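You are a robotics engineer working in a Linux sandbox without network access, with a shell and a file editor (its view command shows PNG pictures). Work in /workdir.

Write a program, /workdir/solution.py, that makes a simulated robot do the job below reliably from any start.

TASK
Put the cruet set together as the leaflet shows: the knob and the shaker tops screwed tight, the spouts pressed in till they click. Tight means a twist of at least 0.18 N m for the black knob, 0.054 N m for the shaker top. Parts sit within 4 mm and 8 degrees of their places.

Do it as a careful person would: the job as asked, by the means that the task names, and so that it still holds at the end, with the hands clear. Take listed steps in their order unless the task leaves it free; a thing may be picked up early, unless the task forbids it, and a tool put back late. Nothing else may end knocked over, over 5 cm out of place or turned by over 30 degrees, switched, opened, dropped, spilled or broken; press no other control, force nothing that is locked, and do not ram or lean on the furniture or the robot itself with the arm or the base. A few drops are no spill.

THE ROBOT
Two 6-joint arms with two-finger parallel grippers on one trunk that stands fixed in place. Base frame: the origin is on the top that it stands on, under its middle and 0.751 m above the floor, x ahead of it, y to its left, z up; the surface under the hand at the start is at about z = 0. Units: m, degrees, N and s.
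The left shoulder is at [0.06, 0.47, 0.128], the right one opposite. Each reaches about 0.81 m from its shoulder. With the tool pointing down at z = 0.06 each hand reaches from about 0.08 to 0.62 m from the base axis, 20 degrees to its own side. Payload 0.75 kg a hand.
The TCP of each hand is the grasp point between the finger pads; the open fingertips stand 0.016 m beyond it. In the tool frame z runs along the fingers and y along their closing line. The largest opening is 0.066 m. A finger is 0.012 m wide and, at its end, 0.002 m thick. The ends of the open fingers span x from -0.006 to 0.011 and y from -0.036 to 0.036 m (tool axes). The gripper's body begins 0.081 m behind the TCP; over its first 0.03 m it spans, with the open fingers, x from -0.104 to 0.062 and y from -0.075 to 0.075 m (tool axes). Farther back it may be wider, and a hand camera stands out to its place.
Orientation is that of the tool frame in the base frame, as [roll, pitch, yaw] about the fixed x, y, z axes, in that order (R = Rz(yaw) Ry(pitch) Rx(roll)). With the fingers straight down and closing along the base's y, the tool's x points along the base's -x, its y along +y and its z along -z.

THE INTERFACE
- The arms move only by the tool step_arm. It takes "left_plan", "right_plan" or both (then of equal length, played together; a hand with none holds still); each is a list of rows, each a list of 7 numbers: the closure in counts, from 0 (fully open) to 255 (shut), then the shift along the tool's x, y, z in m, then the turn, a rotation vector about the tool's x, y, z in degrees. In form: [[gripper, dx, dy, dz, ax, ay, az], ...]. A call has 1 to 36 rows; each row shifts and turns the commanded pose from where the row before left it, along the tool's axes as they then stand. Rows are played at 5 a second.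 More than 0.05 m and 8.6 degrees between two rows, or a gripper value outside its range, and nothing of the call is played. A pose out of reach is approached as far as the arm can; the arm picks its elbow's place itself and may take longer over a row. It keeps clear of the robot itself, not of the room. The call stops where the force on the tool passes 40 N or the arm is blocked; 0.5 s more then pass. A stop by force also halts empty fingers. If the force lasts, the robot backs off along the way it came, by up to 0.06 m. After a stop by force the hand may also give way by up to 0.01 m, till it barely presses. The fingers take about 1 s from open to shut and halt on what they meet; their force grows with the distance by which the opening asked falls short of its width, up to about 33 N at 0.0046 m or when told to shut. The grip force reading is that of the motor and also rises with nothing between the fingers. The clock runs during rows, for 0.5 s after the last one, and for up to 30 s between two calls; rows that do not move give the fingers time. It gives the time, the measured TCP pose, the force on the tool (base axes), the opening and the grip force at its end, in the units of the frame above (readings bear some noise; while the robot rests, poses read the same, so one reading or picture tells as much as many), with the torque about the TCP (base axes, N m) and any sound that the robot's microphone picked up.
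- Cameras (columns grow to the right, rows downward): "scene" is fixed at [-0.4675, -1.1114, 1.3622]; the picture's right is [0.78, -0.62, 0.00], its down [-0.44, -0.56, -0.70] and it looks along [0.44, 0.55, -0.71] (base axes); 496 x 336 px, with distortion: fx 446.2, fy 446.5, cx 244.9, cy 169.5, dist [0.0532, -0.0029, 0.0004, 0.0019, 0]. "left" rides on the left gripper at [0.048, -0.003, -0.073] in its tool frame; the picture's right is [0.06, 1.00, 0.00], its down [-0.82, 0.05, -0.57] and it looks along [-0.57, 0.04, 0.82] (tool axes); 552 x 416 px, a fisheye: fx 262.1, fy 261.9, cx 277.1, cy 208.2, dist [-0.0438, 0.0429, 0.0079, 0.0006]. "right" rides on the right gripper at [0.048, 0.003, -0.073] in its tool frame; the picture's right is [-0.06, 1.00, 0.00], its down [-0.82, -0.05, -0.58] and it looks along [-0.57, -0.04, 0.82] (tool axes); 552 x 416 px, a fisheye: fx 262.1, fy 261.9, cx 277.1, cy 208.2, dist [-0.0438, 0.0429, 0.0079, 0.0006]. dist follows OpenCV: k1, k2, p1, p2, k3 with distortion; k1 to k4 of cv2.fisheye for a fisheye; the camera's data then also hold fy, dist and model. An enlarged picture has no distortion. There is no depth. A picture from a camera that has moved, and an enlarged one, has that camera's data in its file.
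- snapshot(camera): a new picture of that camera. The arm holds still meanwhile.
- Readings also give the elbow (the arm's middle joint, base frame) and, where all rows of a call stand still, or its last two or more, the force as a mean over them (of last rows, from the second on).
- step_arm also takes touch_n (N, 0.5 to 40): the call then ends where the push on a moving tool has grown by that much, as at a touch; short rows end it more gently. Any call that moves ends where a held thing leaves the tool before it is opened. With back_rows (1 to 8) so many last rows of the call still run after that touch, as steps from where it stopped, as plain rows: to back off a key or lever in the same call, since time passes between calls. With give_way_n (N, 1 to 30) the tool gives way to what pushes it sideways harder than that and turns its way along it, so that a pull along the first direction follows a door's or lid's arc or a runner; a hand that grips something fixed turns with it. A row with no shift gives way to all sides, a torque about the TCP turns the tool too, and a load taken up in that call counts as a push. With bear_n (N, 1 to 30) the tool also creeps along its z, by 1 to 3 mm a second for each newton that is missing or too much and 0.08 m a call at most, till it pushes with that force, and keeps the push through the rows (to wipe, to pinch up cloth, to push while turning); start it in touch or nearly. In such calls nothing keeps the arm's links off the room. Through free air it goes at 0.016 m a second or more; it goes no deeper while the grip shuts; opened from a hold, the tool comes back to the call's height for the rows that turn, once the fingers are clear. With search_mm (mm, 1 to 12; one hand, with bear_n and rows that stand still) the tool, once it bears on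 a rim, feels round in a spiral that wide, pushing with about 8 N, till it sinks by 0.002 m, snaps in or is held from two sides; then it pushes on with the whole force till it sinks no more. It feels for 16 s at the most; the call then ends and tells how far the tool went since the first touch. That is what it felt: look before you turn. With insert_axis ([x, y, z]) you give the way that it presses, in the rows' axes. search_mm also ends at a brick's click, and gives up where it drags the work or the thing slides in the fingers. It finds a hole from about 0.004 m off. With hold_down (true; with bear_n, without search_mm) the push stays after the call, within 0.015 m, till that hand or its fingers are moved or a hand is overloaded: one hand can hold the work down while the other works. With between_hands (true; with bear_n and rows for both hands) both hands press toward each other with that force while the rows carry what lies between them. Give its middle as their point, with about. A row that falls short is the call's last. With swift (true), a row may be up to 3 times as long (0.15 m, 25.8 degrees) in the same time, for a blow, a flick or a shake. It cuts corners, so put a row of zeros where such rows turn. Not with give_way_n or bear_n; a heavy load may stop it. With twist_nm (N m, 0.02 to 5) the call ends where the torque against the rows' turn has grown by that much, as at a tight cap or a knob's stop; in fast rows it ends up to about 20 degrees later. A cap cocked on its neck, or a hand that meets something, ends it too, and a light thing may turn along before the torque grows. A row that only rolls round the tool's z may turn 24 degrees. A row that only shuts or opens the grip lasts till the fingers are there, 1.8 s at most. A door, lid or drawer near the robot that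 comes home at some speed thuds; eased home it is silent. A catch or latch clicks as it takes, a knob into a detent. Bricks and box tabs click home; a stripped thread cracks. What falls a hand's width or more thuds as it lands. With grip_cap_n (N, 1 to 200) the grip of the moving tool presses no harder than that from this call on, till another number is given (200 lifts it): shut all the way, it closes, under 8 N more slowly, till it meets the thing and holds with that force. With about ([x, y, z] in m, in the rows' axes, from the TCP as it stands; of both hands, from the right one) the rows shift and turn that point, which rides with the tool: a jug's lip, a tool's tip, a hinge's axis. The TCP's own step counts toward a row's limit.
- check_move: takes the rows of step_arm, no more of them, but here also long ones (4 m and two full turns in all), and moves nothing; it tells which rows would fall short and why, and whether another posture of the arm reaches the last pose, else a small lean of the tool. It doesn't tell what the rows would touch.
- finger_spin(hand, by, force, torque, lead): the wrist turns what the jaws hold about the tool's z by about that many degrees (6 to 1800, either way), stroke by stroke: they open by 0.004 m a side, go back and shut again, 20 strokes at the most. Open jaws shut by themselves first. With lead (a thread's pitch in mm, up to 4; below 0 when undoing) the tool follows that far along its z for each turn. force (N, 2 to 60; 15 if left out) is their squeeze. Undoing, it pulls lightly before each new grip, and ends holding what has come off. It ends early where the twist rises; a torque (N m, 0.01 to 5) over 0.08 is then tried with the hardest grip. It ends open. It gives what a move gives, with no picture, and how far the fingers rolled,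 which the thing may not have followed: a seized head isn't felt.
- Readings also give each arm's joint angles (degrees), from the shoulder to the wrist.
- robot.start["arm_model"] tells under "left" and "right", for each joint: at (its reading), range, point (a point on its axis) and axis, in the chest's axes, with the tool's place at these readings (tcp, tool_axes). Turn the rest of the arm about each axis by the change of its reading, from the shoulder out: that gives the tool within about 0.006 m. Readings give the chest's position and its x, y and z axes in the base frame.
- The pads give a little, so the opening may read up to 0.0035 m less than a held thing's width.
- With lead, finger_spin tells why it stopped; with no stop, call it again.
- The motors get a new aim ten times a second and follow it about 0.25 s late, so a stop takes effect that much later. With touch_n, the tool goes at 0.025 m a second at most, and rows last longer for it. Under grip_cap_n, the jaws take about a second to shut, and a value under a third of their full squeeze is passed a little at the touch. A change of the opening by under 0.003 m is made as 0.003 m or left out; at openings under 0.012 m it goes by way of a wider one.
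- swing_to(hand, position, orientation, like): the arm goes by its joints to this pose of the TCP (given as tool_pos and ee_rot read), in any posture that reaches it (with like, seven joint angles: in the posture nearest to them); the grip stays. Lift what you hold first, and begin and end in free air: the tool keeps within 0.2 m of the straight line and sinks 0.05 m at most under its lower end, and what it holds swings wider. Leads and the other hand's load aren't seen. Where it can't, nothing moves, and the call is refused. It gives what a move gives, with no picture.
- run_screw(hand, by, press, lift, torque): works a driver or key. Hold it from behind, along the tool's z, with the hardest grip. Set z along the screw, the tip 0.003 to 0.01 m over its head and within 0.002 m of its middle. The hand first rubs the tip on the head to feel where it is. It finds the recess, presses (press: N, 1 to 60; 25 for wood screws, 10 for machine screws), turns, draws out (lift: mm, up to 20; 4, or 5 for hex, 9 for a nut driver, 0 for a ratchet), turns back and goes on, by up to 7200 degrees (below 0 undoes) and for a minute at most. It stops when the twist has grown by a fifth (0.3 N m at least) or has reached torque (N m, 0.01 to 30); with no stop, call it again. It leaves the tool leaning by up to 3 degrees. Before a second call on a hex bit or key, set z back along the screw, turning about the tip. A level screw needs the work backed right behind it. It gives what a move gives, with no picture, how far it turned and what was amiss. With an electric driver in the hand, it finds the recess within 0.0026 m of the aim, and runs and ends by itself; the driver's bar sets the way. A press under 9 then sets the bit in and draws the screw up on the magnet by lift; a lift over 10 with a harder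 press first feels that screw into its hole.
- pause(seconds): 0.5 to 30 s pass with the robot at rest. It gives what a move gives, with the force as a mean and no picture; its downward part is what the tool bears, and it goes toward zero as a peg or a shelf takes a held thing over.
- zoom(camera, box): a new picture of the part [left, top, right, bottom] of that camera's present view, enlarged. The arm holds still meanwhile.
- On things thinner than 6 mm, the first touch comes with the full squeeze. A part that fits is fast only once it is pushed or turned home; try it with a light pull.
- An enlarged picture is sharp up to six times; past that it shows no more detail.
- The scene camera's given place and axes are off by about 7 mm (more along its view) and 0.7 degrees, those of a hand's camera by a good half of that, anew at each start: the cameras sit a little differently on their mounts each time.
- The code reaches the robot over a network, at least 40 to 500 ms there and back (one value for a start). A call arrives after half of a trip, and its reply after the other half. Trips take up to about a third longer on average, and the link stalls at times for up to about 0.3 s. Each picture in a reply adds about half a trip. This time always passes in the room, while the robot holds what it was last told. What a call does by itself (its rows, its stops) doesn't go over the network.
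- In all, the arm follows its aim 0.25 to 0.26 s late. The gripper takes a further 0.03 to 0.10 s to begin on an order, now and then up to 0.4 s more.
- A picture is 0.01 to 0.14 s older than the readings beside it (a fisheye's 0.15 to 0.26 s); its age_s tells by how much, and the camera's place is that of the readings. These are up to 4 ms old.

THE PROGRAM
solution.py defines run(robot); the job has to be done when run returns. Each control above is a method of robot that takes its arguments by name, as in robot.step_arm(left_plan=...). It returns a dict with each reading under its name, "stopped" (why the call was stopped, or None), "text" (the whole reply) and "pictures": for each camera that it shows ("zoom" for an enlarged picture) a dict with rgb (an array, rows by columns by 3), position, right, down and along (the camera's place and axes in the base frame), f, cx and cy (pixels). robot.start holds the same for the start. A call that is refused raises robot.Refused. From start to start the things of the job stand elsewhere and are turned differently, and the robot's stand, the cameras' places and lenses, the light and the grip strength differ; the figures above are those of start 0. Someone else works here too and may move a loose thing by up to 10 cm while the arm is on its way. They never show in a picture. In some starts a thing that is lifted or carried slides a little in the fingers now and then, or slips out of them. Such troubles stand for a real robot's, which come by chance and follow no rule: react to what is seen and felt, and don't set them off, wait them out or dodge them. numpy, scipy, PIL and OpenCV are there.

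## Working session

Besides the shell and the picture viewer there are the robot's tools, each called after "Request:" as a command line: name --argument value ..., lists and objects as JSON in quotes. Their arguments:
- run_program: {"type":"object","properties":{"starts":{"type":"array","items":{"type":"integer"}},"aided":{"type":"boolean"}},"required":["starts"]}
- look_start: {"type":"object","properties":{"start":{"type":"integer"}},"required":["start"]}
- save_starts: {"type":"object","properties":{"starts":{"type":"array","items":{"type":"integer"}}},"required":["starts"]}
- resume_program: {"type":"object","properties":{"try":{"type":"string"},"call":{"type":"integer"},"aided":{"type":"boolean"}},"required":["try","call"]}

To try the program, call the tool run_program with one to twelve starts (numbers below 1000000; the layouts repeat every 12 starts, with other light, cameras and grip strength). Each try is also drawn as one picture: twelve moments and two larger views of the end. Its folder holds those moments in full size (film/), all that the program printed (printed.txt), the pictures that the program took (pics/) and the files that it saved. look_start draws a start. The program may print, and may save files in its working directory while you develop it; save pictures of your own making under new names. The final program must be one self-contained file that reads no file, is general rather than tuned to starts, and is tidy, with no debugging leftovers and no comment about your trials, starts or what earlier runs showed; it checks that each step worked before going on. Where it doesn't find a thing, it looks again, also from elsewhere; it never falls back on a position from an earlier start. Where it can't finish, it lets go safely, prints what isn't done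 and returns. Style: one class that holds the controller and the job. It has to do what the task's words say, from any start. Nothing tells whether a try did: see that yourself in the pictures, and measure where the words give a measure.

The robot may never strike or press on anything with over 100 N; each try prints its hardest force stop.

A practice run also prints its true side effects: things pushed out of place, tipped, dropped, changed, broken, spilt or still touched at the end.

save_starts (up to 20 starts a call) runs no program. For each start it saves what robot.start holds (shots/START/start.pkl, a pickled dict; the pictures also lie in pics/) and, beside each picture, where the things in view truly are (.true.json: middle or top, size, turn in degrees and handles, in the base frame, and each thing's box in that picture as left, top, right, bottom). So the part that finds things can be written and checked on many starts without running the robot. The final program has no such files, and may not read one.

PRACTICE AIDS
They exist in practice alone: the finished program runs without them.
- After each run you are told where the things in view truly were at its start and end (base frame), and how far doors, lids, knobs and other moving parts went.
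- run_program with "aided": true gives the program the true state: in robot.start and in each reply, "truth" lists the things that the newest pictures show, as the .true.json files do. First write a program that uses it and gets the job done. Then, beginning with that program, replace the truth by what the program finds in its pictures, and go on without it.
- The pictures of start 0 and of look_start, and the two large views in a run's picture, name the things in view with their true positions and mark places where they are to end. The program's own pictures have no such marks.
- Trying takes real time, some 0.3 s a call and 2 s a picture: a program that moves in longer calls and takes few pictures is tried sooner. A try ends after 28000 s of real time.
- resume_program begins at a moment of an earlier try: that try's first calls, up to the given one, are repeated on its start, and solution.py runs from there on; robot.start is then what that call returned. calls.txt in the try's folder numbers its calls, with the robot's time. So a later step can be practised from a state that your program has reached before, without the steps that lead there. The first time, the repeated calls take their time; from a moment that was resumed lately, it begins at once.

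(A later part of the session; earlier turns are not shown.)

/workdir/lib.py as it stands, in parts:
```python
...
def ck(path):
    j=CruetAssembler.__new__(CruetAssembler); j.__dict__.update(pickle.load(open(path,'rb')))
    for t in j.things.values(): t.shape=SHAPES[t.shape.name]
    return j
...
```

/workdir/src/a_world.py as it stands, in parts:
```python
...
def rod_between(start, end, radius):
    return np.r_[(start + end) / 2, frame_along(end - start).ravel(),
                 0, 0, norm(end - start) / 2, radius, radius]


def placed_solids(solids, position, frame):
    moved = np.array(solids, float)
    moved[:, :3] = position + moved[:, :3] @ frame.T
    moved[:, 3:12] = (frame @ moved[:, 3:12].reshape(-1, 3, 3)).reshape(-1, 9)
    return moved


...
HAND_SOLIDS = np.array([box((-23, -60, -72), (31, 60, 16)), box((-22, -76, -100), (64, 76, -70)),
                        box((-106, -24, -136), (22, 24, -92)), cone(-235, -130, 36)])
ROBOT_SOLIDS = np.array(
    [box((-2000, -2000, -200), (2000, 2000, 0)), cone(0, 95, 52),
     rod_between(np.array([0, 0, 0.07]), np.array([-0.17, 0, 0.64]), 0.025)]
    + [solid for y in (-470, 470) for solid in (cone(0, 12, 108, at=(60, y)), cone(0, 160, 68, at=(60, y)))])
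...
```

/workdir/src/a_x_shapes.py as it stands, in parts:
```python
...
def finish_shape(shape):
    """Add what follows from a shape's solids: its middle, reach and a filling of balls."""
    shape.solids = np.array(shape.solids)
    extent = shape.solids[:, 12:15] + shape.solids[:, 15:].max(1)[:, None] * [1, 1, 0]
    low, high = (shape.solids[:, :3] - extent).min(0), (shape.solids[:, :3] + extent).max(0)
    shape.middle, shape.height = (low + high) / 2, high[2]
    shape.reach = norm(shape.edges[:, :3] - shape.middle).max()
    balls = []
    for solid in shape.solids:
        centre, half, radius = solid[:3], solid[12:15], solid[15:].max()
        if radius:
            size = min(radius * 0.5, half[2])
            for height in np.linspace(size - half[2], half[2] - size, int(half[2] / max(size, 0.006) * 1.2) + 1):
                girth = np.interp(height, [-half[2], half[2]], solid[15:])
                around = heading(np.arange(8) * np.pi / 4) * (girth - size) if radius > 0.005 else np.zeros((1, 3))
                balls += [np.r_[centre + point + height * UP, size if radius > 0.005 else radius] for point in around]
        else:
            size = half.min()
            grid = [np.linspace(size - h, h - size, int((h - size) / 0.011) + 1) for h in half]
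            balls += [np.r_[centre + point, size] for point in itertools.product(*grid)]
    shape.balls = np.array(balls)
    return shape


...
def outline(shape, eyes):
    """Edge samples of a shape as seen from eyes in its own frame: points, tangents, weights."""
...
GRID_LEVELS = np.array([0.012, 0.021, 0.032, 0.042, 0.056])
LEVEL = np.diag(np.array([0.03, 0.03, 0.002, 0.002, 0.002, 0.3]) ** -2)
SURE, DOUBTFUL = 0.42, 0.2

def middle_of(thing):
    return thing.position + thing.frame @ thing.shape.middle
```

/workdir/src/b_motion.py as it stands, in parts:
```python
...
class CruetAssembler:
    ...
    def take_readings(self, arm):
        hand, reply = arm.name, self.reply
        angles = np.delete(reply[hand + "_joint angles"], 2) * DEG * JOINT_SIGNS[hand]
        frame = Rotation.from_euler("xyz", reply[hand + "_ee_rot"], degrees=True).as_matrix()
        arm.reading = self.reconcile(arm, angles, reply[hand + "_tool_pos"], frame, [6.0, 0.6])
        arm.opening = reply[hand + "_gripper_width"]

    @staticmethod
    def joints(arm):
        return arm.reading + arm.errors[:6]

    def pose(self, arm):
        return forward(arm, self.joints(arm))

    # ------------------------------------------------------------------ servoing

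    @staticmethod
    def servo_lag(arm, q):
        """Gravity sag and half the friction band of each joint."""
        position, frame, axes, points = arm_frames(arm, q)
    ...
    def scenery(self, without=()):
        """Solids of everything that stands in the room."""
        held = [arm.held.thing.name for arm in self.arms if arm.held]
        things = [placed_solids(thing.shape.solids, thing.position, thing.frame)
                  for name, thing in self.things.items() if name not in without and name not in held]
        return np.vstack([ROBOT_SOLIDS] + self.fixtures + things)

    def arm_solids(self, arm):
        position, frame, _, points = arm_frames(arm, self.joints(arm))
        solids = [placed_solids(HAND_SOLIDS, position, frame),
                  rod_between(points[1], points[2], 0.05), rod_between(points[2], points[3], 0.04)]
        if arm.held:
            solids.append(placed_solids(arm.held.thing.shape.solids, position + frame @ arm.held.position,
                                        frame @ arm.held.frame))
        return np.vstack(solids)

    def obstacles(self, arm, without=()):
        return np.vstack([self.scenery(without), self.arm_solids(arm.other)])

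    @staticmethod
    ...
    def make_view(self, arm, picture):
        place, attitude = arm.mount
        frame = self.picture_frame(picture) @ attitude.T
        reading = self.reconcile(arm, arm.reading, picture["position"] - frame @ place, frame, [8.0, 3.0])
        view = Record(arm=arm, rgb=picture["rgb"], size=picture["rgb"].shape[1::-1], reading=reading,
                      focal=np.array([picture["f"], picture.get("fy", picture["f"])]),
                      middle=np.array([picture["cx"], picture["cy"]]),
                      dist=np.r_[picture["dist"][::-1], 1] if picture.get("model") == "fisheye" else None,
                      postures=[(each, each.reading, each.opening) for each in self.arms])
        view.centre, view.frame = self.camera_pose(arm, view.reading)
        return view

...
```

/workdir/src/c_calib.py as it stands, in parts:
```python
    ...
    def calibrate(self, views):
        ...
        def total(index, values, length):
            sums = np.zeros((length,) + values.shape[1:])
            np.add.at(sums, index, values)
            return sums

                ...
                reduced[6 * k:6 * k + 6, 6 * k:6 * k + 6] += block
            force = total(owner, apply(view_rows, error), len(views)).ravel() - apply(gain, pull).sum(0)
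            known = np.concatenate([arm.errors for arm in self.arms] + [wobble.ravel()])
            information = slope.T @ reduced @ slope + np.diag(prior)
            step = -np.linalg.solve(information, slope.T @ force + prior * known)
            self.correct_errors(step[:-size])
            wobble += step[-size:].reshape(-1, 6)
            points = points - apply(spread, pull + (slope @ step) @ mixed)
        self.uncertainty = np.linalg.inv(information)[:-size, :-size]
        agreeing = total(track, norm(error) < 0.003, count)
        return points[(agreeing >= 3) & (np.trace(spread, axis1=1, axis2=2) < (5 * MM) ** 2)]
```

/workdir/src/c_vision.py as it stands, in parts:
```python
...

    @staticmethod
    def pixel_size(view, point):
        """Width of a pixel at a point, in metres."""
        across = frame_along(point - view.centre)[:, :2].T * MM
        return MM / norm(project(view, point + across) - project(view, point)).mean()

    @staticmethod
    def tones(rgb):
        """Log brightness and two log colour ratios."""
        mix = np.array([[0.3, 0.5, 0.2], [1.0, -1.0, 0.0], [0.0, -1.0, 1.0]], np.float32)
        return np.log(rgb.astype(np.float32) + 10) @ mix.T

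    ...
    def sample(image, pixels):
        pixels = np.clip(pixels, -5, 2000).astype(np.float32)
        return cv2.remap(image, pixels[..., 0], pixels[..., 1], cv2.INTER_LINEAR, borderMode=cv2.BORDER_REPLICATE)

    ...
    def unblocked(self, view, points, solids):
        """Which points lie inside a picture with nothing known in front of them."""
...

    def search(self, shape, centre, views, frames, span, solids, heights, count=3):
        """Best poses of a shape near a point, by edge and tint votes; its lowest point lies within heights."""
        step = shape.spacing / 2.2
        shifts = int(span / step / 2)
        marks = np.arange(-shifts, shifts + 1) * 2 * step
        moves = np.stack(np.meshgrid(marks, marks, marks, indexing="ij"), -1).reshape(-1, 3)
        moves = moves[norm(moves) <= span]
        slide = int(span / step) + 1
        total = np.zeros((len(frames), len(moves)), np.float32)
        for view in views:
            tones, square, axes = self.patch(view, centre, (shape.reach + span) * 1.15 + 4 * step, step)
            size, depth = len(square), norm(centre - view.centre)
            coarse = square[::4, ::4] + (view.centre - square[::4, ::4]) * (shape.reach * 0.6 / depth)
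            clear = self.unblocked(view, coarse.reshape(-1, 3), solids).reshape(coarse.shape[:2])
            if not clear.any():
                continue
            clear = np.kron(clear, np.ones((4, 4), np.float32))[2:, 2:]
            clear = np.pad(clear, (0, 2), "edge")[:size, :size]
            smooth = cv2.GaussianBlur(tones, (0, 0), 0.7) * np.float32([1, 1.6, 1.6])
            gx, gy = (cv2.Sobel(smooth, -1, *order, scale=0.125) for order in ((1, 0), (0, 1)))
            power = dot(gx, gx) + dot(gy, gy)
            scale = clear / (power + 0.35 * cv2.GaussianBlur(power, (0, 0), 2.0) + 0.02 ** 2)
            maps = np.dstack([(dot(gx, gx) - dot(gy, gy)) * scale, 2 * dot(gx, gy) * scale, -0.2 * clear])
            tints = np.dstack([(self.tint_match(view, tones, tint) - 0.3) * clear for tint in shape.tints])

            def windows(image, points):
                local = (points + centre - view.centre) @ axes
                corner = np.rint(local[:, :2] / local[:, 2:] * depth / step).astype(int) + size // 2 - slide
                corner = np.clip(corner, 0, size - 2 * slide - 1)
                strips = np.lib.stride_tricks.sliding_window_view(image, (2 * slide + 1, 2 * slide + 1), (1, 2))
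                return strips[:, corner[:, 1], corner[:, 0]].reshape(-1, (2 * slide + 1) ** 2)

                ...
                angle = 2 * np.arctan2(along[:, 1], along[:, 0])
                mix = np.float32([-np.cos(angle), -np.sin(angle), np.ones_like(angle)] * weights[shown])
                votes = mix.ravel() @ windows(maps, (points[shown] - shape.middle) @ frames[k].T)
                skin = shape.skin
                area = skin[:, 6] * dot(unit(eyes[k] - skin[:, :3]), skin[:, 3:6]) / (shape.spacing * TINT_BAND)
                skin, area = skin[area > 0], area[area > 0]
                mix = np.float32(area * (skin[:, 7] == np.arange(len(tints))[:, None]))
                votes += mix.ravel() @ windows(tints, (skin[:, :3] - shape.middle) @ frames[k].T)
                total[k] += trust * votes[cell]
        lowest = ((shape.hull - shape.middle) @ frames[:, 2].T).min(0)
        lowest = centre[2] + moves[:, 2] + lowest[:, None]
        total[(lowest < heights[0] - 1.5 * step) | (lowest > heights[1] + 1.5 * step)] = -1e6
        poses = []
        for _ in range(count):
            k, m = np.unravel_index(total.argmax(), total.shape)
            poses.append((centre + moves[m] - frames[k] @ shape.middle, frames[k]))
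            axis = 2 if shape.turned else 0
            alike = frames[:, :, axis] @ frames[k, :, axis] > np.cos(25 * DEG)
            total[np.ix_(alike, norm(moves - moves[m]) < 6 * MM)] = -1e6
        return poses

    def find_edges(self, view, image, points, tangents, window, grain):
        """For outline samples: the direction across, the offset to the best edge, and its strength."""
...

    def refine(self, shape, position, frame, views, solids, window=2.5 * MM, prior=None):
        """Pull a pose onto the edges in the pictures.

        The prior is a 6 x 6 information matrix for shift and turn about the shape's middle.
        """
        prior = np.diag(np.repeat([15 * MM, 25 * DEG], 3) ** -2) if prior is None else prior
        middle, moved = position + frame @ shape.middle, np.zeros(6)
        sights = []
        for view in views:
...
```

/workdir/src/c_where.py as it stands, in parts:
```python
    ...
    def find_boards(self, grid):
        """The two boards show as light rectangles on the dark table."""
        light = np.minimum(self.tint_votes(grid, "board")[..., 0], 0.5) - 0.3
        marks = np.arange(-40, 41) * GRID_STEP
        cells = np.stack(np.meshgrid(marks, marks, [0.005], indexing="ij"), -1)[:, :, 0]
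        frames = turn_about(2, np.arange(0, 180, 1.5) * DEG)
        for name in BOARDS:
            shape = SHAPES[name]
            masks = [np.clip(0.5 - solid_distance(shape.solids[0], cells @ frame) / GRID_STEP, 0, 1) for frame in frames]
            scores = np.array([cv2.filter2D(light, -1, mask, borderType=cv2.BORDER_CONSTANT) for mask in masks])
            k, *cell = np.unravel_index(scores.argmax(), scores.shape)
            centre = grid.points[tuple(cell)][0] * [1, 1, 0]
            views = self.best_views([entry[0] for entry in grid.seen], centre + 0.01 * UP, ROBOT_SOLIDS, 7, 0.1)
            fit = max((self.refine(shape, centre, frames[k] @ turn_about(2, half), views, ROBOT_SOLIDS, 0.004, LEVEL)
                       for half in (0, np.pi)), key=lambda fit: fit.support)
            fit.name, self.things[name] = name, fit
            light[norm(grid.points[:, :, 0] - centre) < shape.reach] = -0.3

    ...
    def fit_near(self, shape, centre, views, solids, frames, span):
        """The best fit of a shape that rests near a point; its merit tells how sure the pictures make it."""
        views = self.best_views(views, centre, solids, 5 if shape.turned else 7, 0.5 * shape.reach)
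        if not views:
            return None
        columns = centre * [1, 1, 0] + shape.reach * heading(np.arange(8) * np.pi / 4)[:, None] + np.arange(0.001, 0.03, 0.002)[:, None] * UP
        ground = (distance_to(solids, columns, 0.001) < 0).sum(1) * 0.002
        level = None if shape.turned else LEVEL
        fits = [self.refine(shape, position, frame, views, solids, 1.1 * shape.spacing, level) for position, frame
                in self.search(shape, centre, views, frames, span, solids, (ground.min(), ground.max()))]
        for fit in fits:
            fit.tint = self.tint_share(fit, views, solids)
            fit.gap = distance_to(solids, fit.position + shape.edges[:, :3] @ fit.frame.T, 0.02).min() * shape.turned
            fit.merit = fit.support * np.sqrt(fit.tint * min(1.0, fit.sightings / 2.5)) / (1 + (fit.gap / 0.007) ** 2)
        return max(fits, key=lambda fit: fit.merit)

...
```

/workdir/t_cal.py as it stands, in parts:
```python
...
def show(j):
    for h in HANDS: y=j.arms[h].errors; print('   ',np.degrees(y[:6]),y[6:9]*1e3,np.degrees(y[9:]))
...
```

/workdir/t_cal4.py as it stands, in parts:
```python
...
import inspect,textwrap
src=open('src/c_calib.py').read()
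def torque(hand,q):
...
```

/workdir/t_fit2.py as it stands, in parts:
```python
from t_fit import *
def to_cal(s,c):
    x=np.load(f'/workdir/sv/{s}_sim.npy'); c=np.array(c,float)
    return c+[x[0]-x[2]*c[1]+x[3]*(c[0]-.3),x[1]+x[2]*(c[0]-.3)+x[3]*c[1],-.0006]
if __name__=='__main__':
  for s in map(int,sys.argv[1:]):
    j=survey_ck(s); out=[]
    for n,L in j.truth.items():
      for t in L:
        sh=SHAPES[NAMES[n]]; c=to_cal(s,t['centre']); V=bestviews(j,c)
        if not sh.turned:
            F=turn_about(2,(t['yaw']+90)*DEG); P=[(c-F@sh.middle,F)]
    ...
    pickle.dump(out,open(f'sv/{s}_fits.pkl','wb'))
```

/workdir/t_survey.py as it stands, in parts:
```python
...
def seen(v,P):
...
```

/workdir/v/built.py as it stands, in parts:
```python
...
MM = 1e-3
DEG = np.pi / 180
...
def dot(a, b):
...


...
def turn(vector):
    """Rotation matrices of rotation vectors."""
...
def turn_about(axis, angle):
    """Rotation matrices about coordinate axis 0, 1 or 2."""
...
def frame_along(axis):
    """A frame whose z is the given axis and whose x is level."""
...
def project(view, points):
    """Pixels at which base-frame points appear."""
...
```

```bash
cd /workdir; python3 - <<'E'
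p='src/a_x_shapes.py'; s=open(p).read()
s=s.replace('''    shape.balls = np.array(balls)
''','''    shape.balls = np.array(balls)
    shape.hull = shape.edges[:, :3] if shape.turned else np.array(list(itertools.product(*zip(low, high))))
''')
open(p,'w').write(s)
E
(timeout 550 python3 t_inv.py 0 1 2 3 4 5 > v/a.txt &  timeout 550 python3 t_inv.py 6 7 8 9 10 11 > v/b.txt; wait); cat v/a.txt v/b.txt
```

```text
start 0 cpu 26 ['spout 1', 'spout 2', 'dipper'] leaflet [ 0.69 -0.09  0.09] yaw -0 w 0.48
    sta 49/0, rac 58/0, ste 52/0, col 61/0, kno 39/15, oil 42/0, vin 43/0 T90, sal 52/12, pep 32/15, sug 54/0 T89, top1 51/39, top2 49/39, top3 44/39 T8, pot 47/0 T91, lin 51/0, lid 54/0
start 1 cpu 36 ['spout 2', 'dipper'] leaflet [ 0.7  -0.13  0.09] yaw 12 w 0.47
    sta 43/0, rac 50/0, ste 45/0, col 44/0 T18 D4!, kno 28/16 T165, oil 47/0, vin 42/20, spo1 20/23 T20 D17!, sal 47/13, pep 23/20, sug 46/8, top1 46/30 T8, top2 43/30 T6, top3 40/30 T155, pot 36/26, lin 37/15, lid 35/23 T33
start 2 cpu 35 ['spout 2', 'dipper'] leaflet [ 0.72 -0.15  0.09] yaw -13 w 0.50
    sta 47/0, rac 59/0, ste 52/0, col 50/0, kno 28/17 T166 D3!, oil 45/11, vin 37/20 T90, spo1 21/26 T23 D17!, sal 39/19, pep 28/16, sug 42/14, top1 53/34 T9, top2 51/34 T10, top3 48/34 T4, pot 44/24, lin 43/0, lid 45/0 T5
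start 3 cpu 30 ['pepper', 'dipper'] leaflet [ 0.7  -0.13  0.09] yaw -14 w 0.47
    sta 49/0, rac 57/0, ste 51/0 T180, col 52/0, kno 34/22 T5, oil 42/0, vin 35/13, spo1 44/25 T90, spo2 23/25 T76 D6!, sal 47/0, sug 44/0 T88, top1 64/32 T20, top2 40/32 T11, top3 38/32 T30, pot 39/30, lin 45/0, lid 52/0
start 4 cpu 38 ['spout 1', 'spout 2', 'dipper'] leaflet [ 0.65 -0.33  0.09] yaw -12 w 0.78
    sta 46/0, rac 51/0, ste 51/9, col 61/0 T178, kno 30/19 T8, oil 40/19 T89, vin 35/19 T89, sal 42/0, pep 27/16, sug 34/10, top1 45/25 T6, top2 34/25 T9, top3 34/25 T153, pot 38/26, lin 43/0, lid 45/0 T4
start 5 cpu 31 ['spout 2', 'dipper'] leaflet [ 0.7  -0.16  0.09] yaw -2 w 0.52
    sta 50/0, rac 57/0, ste 52/0, col 56/0 T153, kno 40/20, oil 54/12, vin 21/14 T68 D71!, spo1 21/24 T19 D772!, sal 56/0, pep 33/17, sug 55/0, top1 51/37 T5, top2 46/37 T6, top3 35/37 T151, pot 55/16, lin 44/0 T90, lid 55/0 T7
start 6 cpu 43 ['spout 2', 'dipper'] leaflet [ 0.66 -0.1   0.09] yaw 4 w 0.47
    sta 49/0, rac 41/13, ste 46/0 T179, col 48/0, kno 30/17 T88, oil 45/0, vin 49/0, spo1 35/24 T90, sal 51/13, pep 29/17, sug 45/0, top1 45/34, top2 40/34 T6, top3 39/34 T22, pot 24/23 T114 D589!, lin 40/16, lid 40/24 T16
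start 7 cpu 27 ['spout 2', 'salt', 'dipper'] leaflet [ 0.7  -0.1   0.09] yaw -8 w 0.48
    sta 49/0, rac 48/0, ste 43/8 T180, col 53/0 T179, kno 30/15 T166, oil 43/0, vin 43/23 T91, spo1 33/23 T65, pep 26/16, sug 45/0, top1 51/26, top2 43/26 T7, top3 39/26 T5, pot 46/16, lin 42/0 T178, lid 44/0
start 8 cpu 28 ['spout 1', 'spout 2', 'dipper'] leaflet [ 0.69 -0.15  0.09] yaw -11 w 0.49
    sta 55/0, rac 56/0, ste 55/0, col 56/0, kno 33/15 T4, oil 55/0, vin 48/0, sal 56/11 T66, pep 33/16, sug 47/0, top1 59/35 T6, top2 44/35 T6, top3 43/35 T6, pot 47/22, lin 50/0, lid 44/0 T4
start 9 cpu 36 ['spout 2', 'pepper', 'dipper'] leaflet [ 0.71 -0.17  0.09] yaw -10 w 0.48
    sta 52/0, rac 58/0, ste 55/0, col 67/22, kno 28/17 T10, oil 46/0, vin 33/7, spo1 35/23 T87, sal 38/18 T87, sug 47/0, top1 52/37 T24, top2 50/37 T9, top3 47/37 T6, pot 49/0 T24 D3!, lin 49/0, lid 37/28 T33
start 10 cpu 39 ['spout 1', 'spout 2', 'pepper', 'dipper'] leaflet [ 0.74 -0.06  0.09] yaw 9 w 0.49
    sta 42/0, rac 54/0, ste 45/0 T180, col 56/10 T176, kno 30/17 T165, oil 33/18, vin 30/10, sal 37/21 T88 D3!, sug 36/24, top1 55/36 T24, top2 54/36 T22, top3 41/36, pot 44/0 T94 D3!, lin 48/17 T180, lid 43/0 T11
start 11 cpu 30 ['spout 2', 'dipper'] leaflet [ 0.7  -0.14  0.09] yaw -9 w 0.47
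    sta 54/0, rac 66/0, ste 57/0, col 68/0 T179, kno 36/17, oil 46/0, vin 33/10, spo1 40/24 T91, sal 45/12, pep 31/19, sug 45/0, top1 59/43, top2 57/43, top3 53/43 T5, pot 27/26 T121 D569!, lin 56/0 T91, lid 51/0 T27
```

```bash
cd /workdir
python3 - <<'E'
p='src/c_vision.py'; s=open(p).read()
# edge direction maps shared by search and slide
old=s[s.index('            smooth = cv2.GaussianBlur(tones'):s.index('            tints = np.dstack(')]
s=s.replace(old,'''            maps = np.dstack([self.edge_directions(tones), np.full((size, size), -0.2)]) * clear[..., None]
''')
s=s.replace('''    def search(self, shape''','''    @staticmethod
    def edge_directions(tones):
        """For each pixel the doubled angle of its edge, as a vector that is longer for a clearer edge."""
        smooth = cv2.GaussianBlur(tones, (0, 0), 0.7) * np.float32([1, 1.6, 1.6])
        gx, gy = (cv2.Sobel(smooth, -1, *order, scale=0.125) for order in ((1, 0), (0, 1)))
        power = dot(gx, gx) + dot(gy, gy)
        scale = 1 / (power + 0.35 * cv2.GaussianBlur(power, (0, 0), 2.0) + 0.02 ** 2)
        return np.dstack([(dot(gx, gx) - dot(gy, gy)) * scale, 2 * dot(gx, gy) * scale])

    def search(self, shape''')
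s=s.replace('''                total[k] += trust * votes[cell]
''','''                votes = cv2.dilate(votes.reshape(2 * slide + 1, -1), np.ones((3, 3)), iterations=int(view.slack / step + 0.3))
                total[k] += trust * votes.ravel()[cell]
''')
old=s[s.index('    def refine(self'):]
new='''    def seen_outline(self, thing, view, solids):
        """Points, tangents and weights of the part of a thing's outline that a picture should show."""
        eye = (view.centre - thing.position) @ thing.frame
        points, tangents, weights = (part[0] for part in outline(thing.shape, eye[None]))
        points, shown = thing.position + points @ thing.frame.T, weights > 0
        shown[shown] = self.unblocked(view, points[shown], solids)
        return points[shown], tangents[shown] @ thing.frame.T, weights[shown]

    def slide(self, thing, view, solids, span):
        """The shift across the line of sight that lays a thing's outline best on a picture's edges."""
        points, tangents, weights = self.seen_outline(thing, view, solids)
        if len(points) < 6:
            return np.zeros(3)
        middle = points.mean(0)
        pixel = self.pixel_size(view, middle)
        step = max(0.5 * MM, pixel, span / 16)
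        small = cv2.resize(view.rgb, None, fx=pixel / step, fy=pixel / step, interpolation=cv2.INTER_AREA)
        marks = np.arange(-int(span / step), int(span / step) + 1) * step
        shifts = np.array(list(itertools.product(marks, marks))) @ frame_along(middle - view.centre)[:, :2].T
        along = project(view, points + MM * tangents) - project(view, points)
        angle = 2 * np.arctan2(along[:, 1], along[:, 0])
        found = self.sample(self.edge_directions(self.tones(small)), (project(view, points[:, None] + shifts) + 0.5) * pixel / step - 0.5)
        votes = -np.einsum("kn,nmk->m", np.array([np.cos(angle), np.sin(angle)]) * weights, found)
        return shifts[(votes * np.exp(-0.3 * dot(shifts, shifts) / span ** 2)).argmax()]

    def refine(self, thing, views, solids, window, prior=LOOSE, span=0.0):
        """Pull a thing's pose onto the edges in the pictures, each of which may be off by its slack.

        The prior is a 6 x 6 information matrix for shift and turn about the shape's middle.
        """
        shape, position, frame = thing.shape, thing.position, thing.frame
        middle, moved = middle_of(thing), np.zeros(6)
        sights = []
        for view in views:
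            pixel = self.pixel_size(view, middle)
            grain, reach = max(0.7 * pixel, 0.25 * MM), span + 2.5 * view.slack
            sights.append(Record(view=view, grain=grain, clear=None,
                                 shift=self.slide(thing, view, solids, reach) if reach > 2 * MM else np.zeros(3),
                                 image=view.rgb if grain < 1.3 * pixel else cv2.GaussianBlur(view.rgb, (0, 0), 0.45 * grain / pixel)))
        for round_ in range(8):
            information, pull = prior.copy(), -prior @ moved
            for sight in sights:
                view, reach = sight.view, max(window * 0.72 ** round_, 0.45 * MM, 1.1 * sight.grain)
                eye = (view.centre - position - sight.shift) @ frame
                points, tangents, weights = (part[0] for part in outline(shape, eye[None]))
                points, tangents = position + points @ frame.T, tangents @ frame.T
                if round_ in (0, 4):
                    sight.clear = weights > 0
                    sight.clear[sight.clear] = self.unblocked(view, points[sight.clear], solids)
                shown = sight.clear & (weights > 0)
                own, tug, sight.tally = np.zeros((6, 6)), np.zeros(6), (0, 0, 0)
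                if shown.sum() >= 4:
                    across, offsets, strength = self.find_edges(view, sight.image, points[shown] + sight.shift,
                                                                tangents[shown], reach, sight.grain)
                    near = np.exp(-0.25 * (offsets / reach) ** 2)
                    rows = np.hstack([across, np.cross(points[shown] - middle, across)])
                    weighted = rows.T * weights[shown] * strength * near / (0.6 * MM + sight.grain) ** 2
                    own, tug = weighted @ rows, weighted @ offsets
                    sight.tally = (weights[shown] @ (strength * near ** 2), weights[shown].sum(), weights.sum())
                give = np.linalg.inv(own[:3, :3] + np.eye(3) / view.slack ** 2)
                sight.shift, sight.follows = sight.shift + give @ (tug[:3] - sight.shift / view.slack ** 2), give @ own[:3]
                information += own - own[:, :3] @ sight.follows
                pull += tug - own[:, :3] @ give @ tug[:3] + own[:, :3] @ give @ sight.was / view.slack ** 2
            step = np.linalg.solve(information, pull)
            for sight in sights:
                sight.shift = sight.shift - sight.follows @ step
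            moved += step
            middle, frame = middle + step[:3], turn(step[3:]) @ frame
            position = middle - frame @ shape.middle
        tally = np.array([sight.tally for sight in sights], float).reshape(-1, 3)
        return Record(shape=shape, position=position, frame=frame, spread=np.linalg.inv(information), tally=tally,
                      shifts=[sight.shift for sight in sights], support=tally[:, 0].sum() / (tally[:, 1].sum() + 3),
                      sightings=(tally[:, 1] / (tally[:, 2] + 1e-9)).sum())
'''
new=new.replace('''                sight.shift, sight.follows = sight.shift + give @ (tug[:3] - sight.shift / view.slack ** 2), give @ own[:3]
                information += own - own[:, :3] @ sight.follows
                pull += tug - own[:, :3] @ give @ tug[:3] + own[:, :3] @ give @ sight.was / view.slack ** 2
''','''                taken = give @ (tug[:3] - sight.shift / view.slack ** 2)
                sight.shift, sight.follows = sight.shift + taken, give @ own[:3]
                information += own - own[:, :3] @ sight.follows
                pull += tug - own[:, :3] @ taken
''')
s=s.replace(old,new)
s=s.replace('poses.append((centre + moves[m] - frames[k] @ shape.middle, frames[k]))','poses.append(Record(shape=shape, position=centre + moves[m] - frames[k] @ shape.middle, frame=frames[k]))')
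open(p,'w').write(s)

p='src/c_where.py'; s=open(p).read()
s=s.replace('''self.refine(shape, centre, frames[k] @ turn_about(2, half), views, ROBOT_SOLIDS, 0.004, LEVEL)
                       for half''','''self.refine(Record(shape=shape, position=centre, frame=frames[k] @ turn_about(2, half)), views,
                                   ROBOT_SOLIDS, 0.004, LEVEL) for half''')
s=s.replace('''        level = None if shape.turned else LEVEL
        fits = [self.refine(shape, position, frame, views, solids, 1.1 * shape.spacing, level) for position, frame
                in self.search(''','''        fits = [self.refine(guess, views, solids, 1.1 * shape.spacing, LOOSE if shape.turned else LEVEL)
                for guess in self.search(''')
open(p,'w').write(s)

p='src/a_x_shapes.py'; s=open(p).read()
s=s.replace('LEVEL = np.diag(np.array([0.03, 0.03, 0.002, 0.002, 0.002, 0.3]) ** -2)\n','')
s+='''

def belief(shifts, turns, axes=np.eye(3)):
    """Information matrix of a pose that is known to so many mm and degrees along the given axes."""
    both = np.kron(np.eye(2), axes)
    return both @ np.diag(np.r_[np.ones(3) * shifts * MM, np.ones(3) * turns * DEG] ** -2) @ both.T


LOOSE = belief(15, 25)
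LEVEL = belief((30, 30, 2), (0.12, 0.12, 17))
'''
open(p,'w').write(s)

p='src/b_motion.py'; s=open(p).read()
s=s.replace('size=picture["rgb"].shape[1::-1], reading=reading,','size=picture["rgb"].shape[1::-1], reading=reading, slack=1.5 * MM,')
s=s.replace('''        arm.opening = reply[hand + "_gripper_width"]
''','''        arm.opening = reply[hand + "_gripper_width"]
        self.carry_along(arm)

    def carry_along(self, arm):
        if arm.held:
            position, frame = self.pose(arm)
            arm.held.thing.position, arm.held.thing.frame = position + frame @ arm.held.position, frame @ arm.held.frame

    def hold(self, arm, thing, seen):
        """Note that a hand has a thing, and where that is now."""
        position, frame = self.pose(arm)
        arm.held = Record(thing=thing, position=(seen.position - position) @ frame, frame=frame.T @ seen.frame)
        self.carry_along(arm)
''')
s=s.replace('''        held = [arm.held.thing.name for arm in self.arms if arm.held]
        things = [placed_solids(thing.shape.solids, thing.position, thing.frame)
                  for name, thing in self.things.items() if name not in without and name not in held]
''','''        things = [placed_solids(thing.shape.solids, thing.position, thing.frame)
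                  for name, thing in self.things.items() if name not in without]
''')
s=s.replace('''        solids = [placed_solids(HAND_SOLIDS, position, frame),
                  rod_between(points[1], points[2], 0.05), rod_between(points[2], points[3], 0.04)]
        if arm.held:
            solids.append(placed_solids(arm.held.thing.shape.solids, position + frame @ arm.held.position,
                                        frame @ arm.held.frame))
        return np.vstack(solids)

    def obstacles(self, arm, without=()):
        return np.vstack([self.scenery(without), self.arm_solids(arm.other)])
''','''        return np.vstack([placed_solids(HAND_SOLIDS, position, frame),
                          rod_between(points[1], points[2], 0.05), rod_between(points[2], points[3], 0.04)])

    def obstacles(self, arm):
        return np.vstack([self.scenery([arm.held.thing.name] if arm.held else ()), self.arm_solids(arm.other)])
''')
open(p,'w').write(s)
p='src/c_calib.py'; s=open(p).read()
s=s.replace('''        self.uncertainty = np.linalg.inv(information)[:-size, :-size]
''','''        for view in views:
            view.slack = 0.3 * MM
''')
open(p,'w').write(s)
p='lib.py'; s=open(p).read()
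s=s.replace("    for t in j.things.values(): t.shape","    for v in j.views: v.__dict__.setdefault('slack',.3e-3)\n    for a in j.arms: a.lens.slack=1.5e-3\n    for t in j.things.values(): t.shape")
open(p,'w').write(s)
E
(timeout 550 python3 t_inv.py 0 1 > v/a.txt &  timeout 550 python3 t_inv.py 6 9 > v/b.txt; wait); cat v/a.txt v/b.txt
```

```text
start 0 cpu 29 ['spout 1', 'spout 2', 'dipper'] leaflet [ 0.69 -0.09  0.09] yaw -0 w 0.48
    sta 51/0, rac 61/0, ste 53/0, col 63/0, kno 38/15, oil 44/0, vin 43/0 T90, sal 52/11, pep 31/16, sug 56/0 T89, top1 54/40, top2 47/40, top3 45/40 T7, pot 48/0 T91, lin 54/0, lid 57/0
start 1 cpu 39 ['spout 2', 'dipper'] leaflet [ 0.7  -0.13  0.09] yaw 12 w 0.47
    sta 45/0, rac 53/0, ste 45/0, col 44/0 T179, kno 28/16 T165, oil 49/0, vin 42/19, spo1 20/23 T20 D17!, sal 49/13, pep 23/19, sug 42/8, top1 46/29 T9, top2 41/29 T7, top3 40/29 T155, pot 36/29, lin 38/15, lid 35/24 T27
start 6 cpu 37 ['spout 2', 'dipper'] leaflet [ 0.66 -0.1   0.09] yaw 4 w 0.47
    sta 50/0, rac 43/0, ste 46/0 T179, col 48/0 T176, kno 30/17 T87, oil 45/0, vin 50/0, spo1 35/24 T90, sal 52/13, pep 30/17, sug 46/0, top1 49/34, top2 40/34 T23, top3 39/34 T8, pot 25/23 T114 D589!, lin 41/16, lid 38/23 T19
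start 9 cpu 37 ['spout 2', 'pepper', 'dipper'] leaflet [ 0.71 -0.17  0.09] yaw -10 w 0.48
    sta 56/0, rac 61/0, ste 55/0, col 67/24, kno 28/17 T168 D4!, oil 48/0, vin 34/7, spo1 36/24 T87, sal 39/18 T86, sug 46/0, top1 54/38 T24, top2 46/38 T5, top3 46/38 T15, pot 50/0 T23 D3!, lin 52/0, lid 38/28 T33
```

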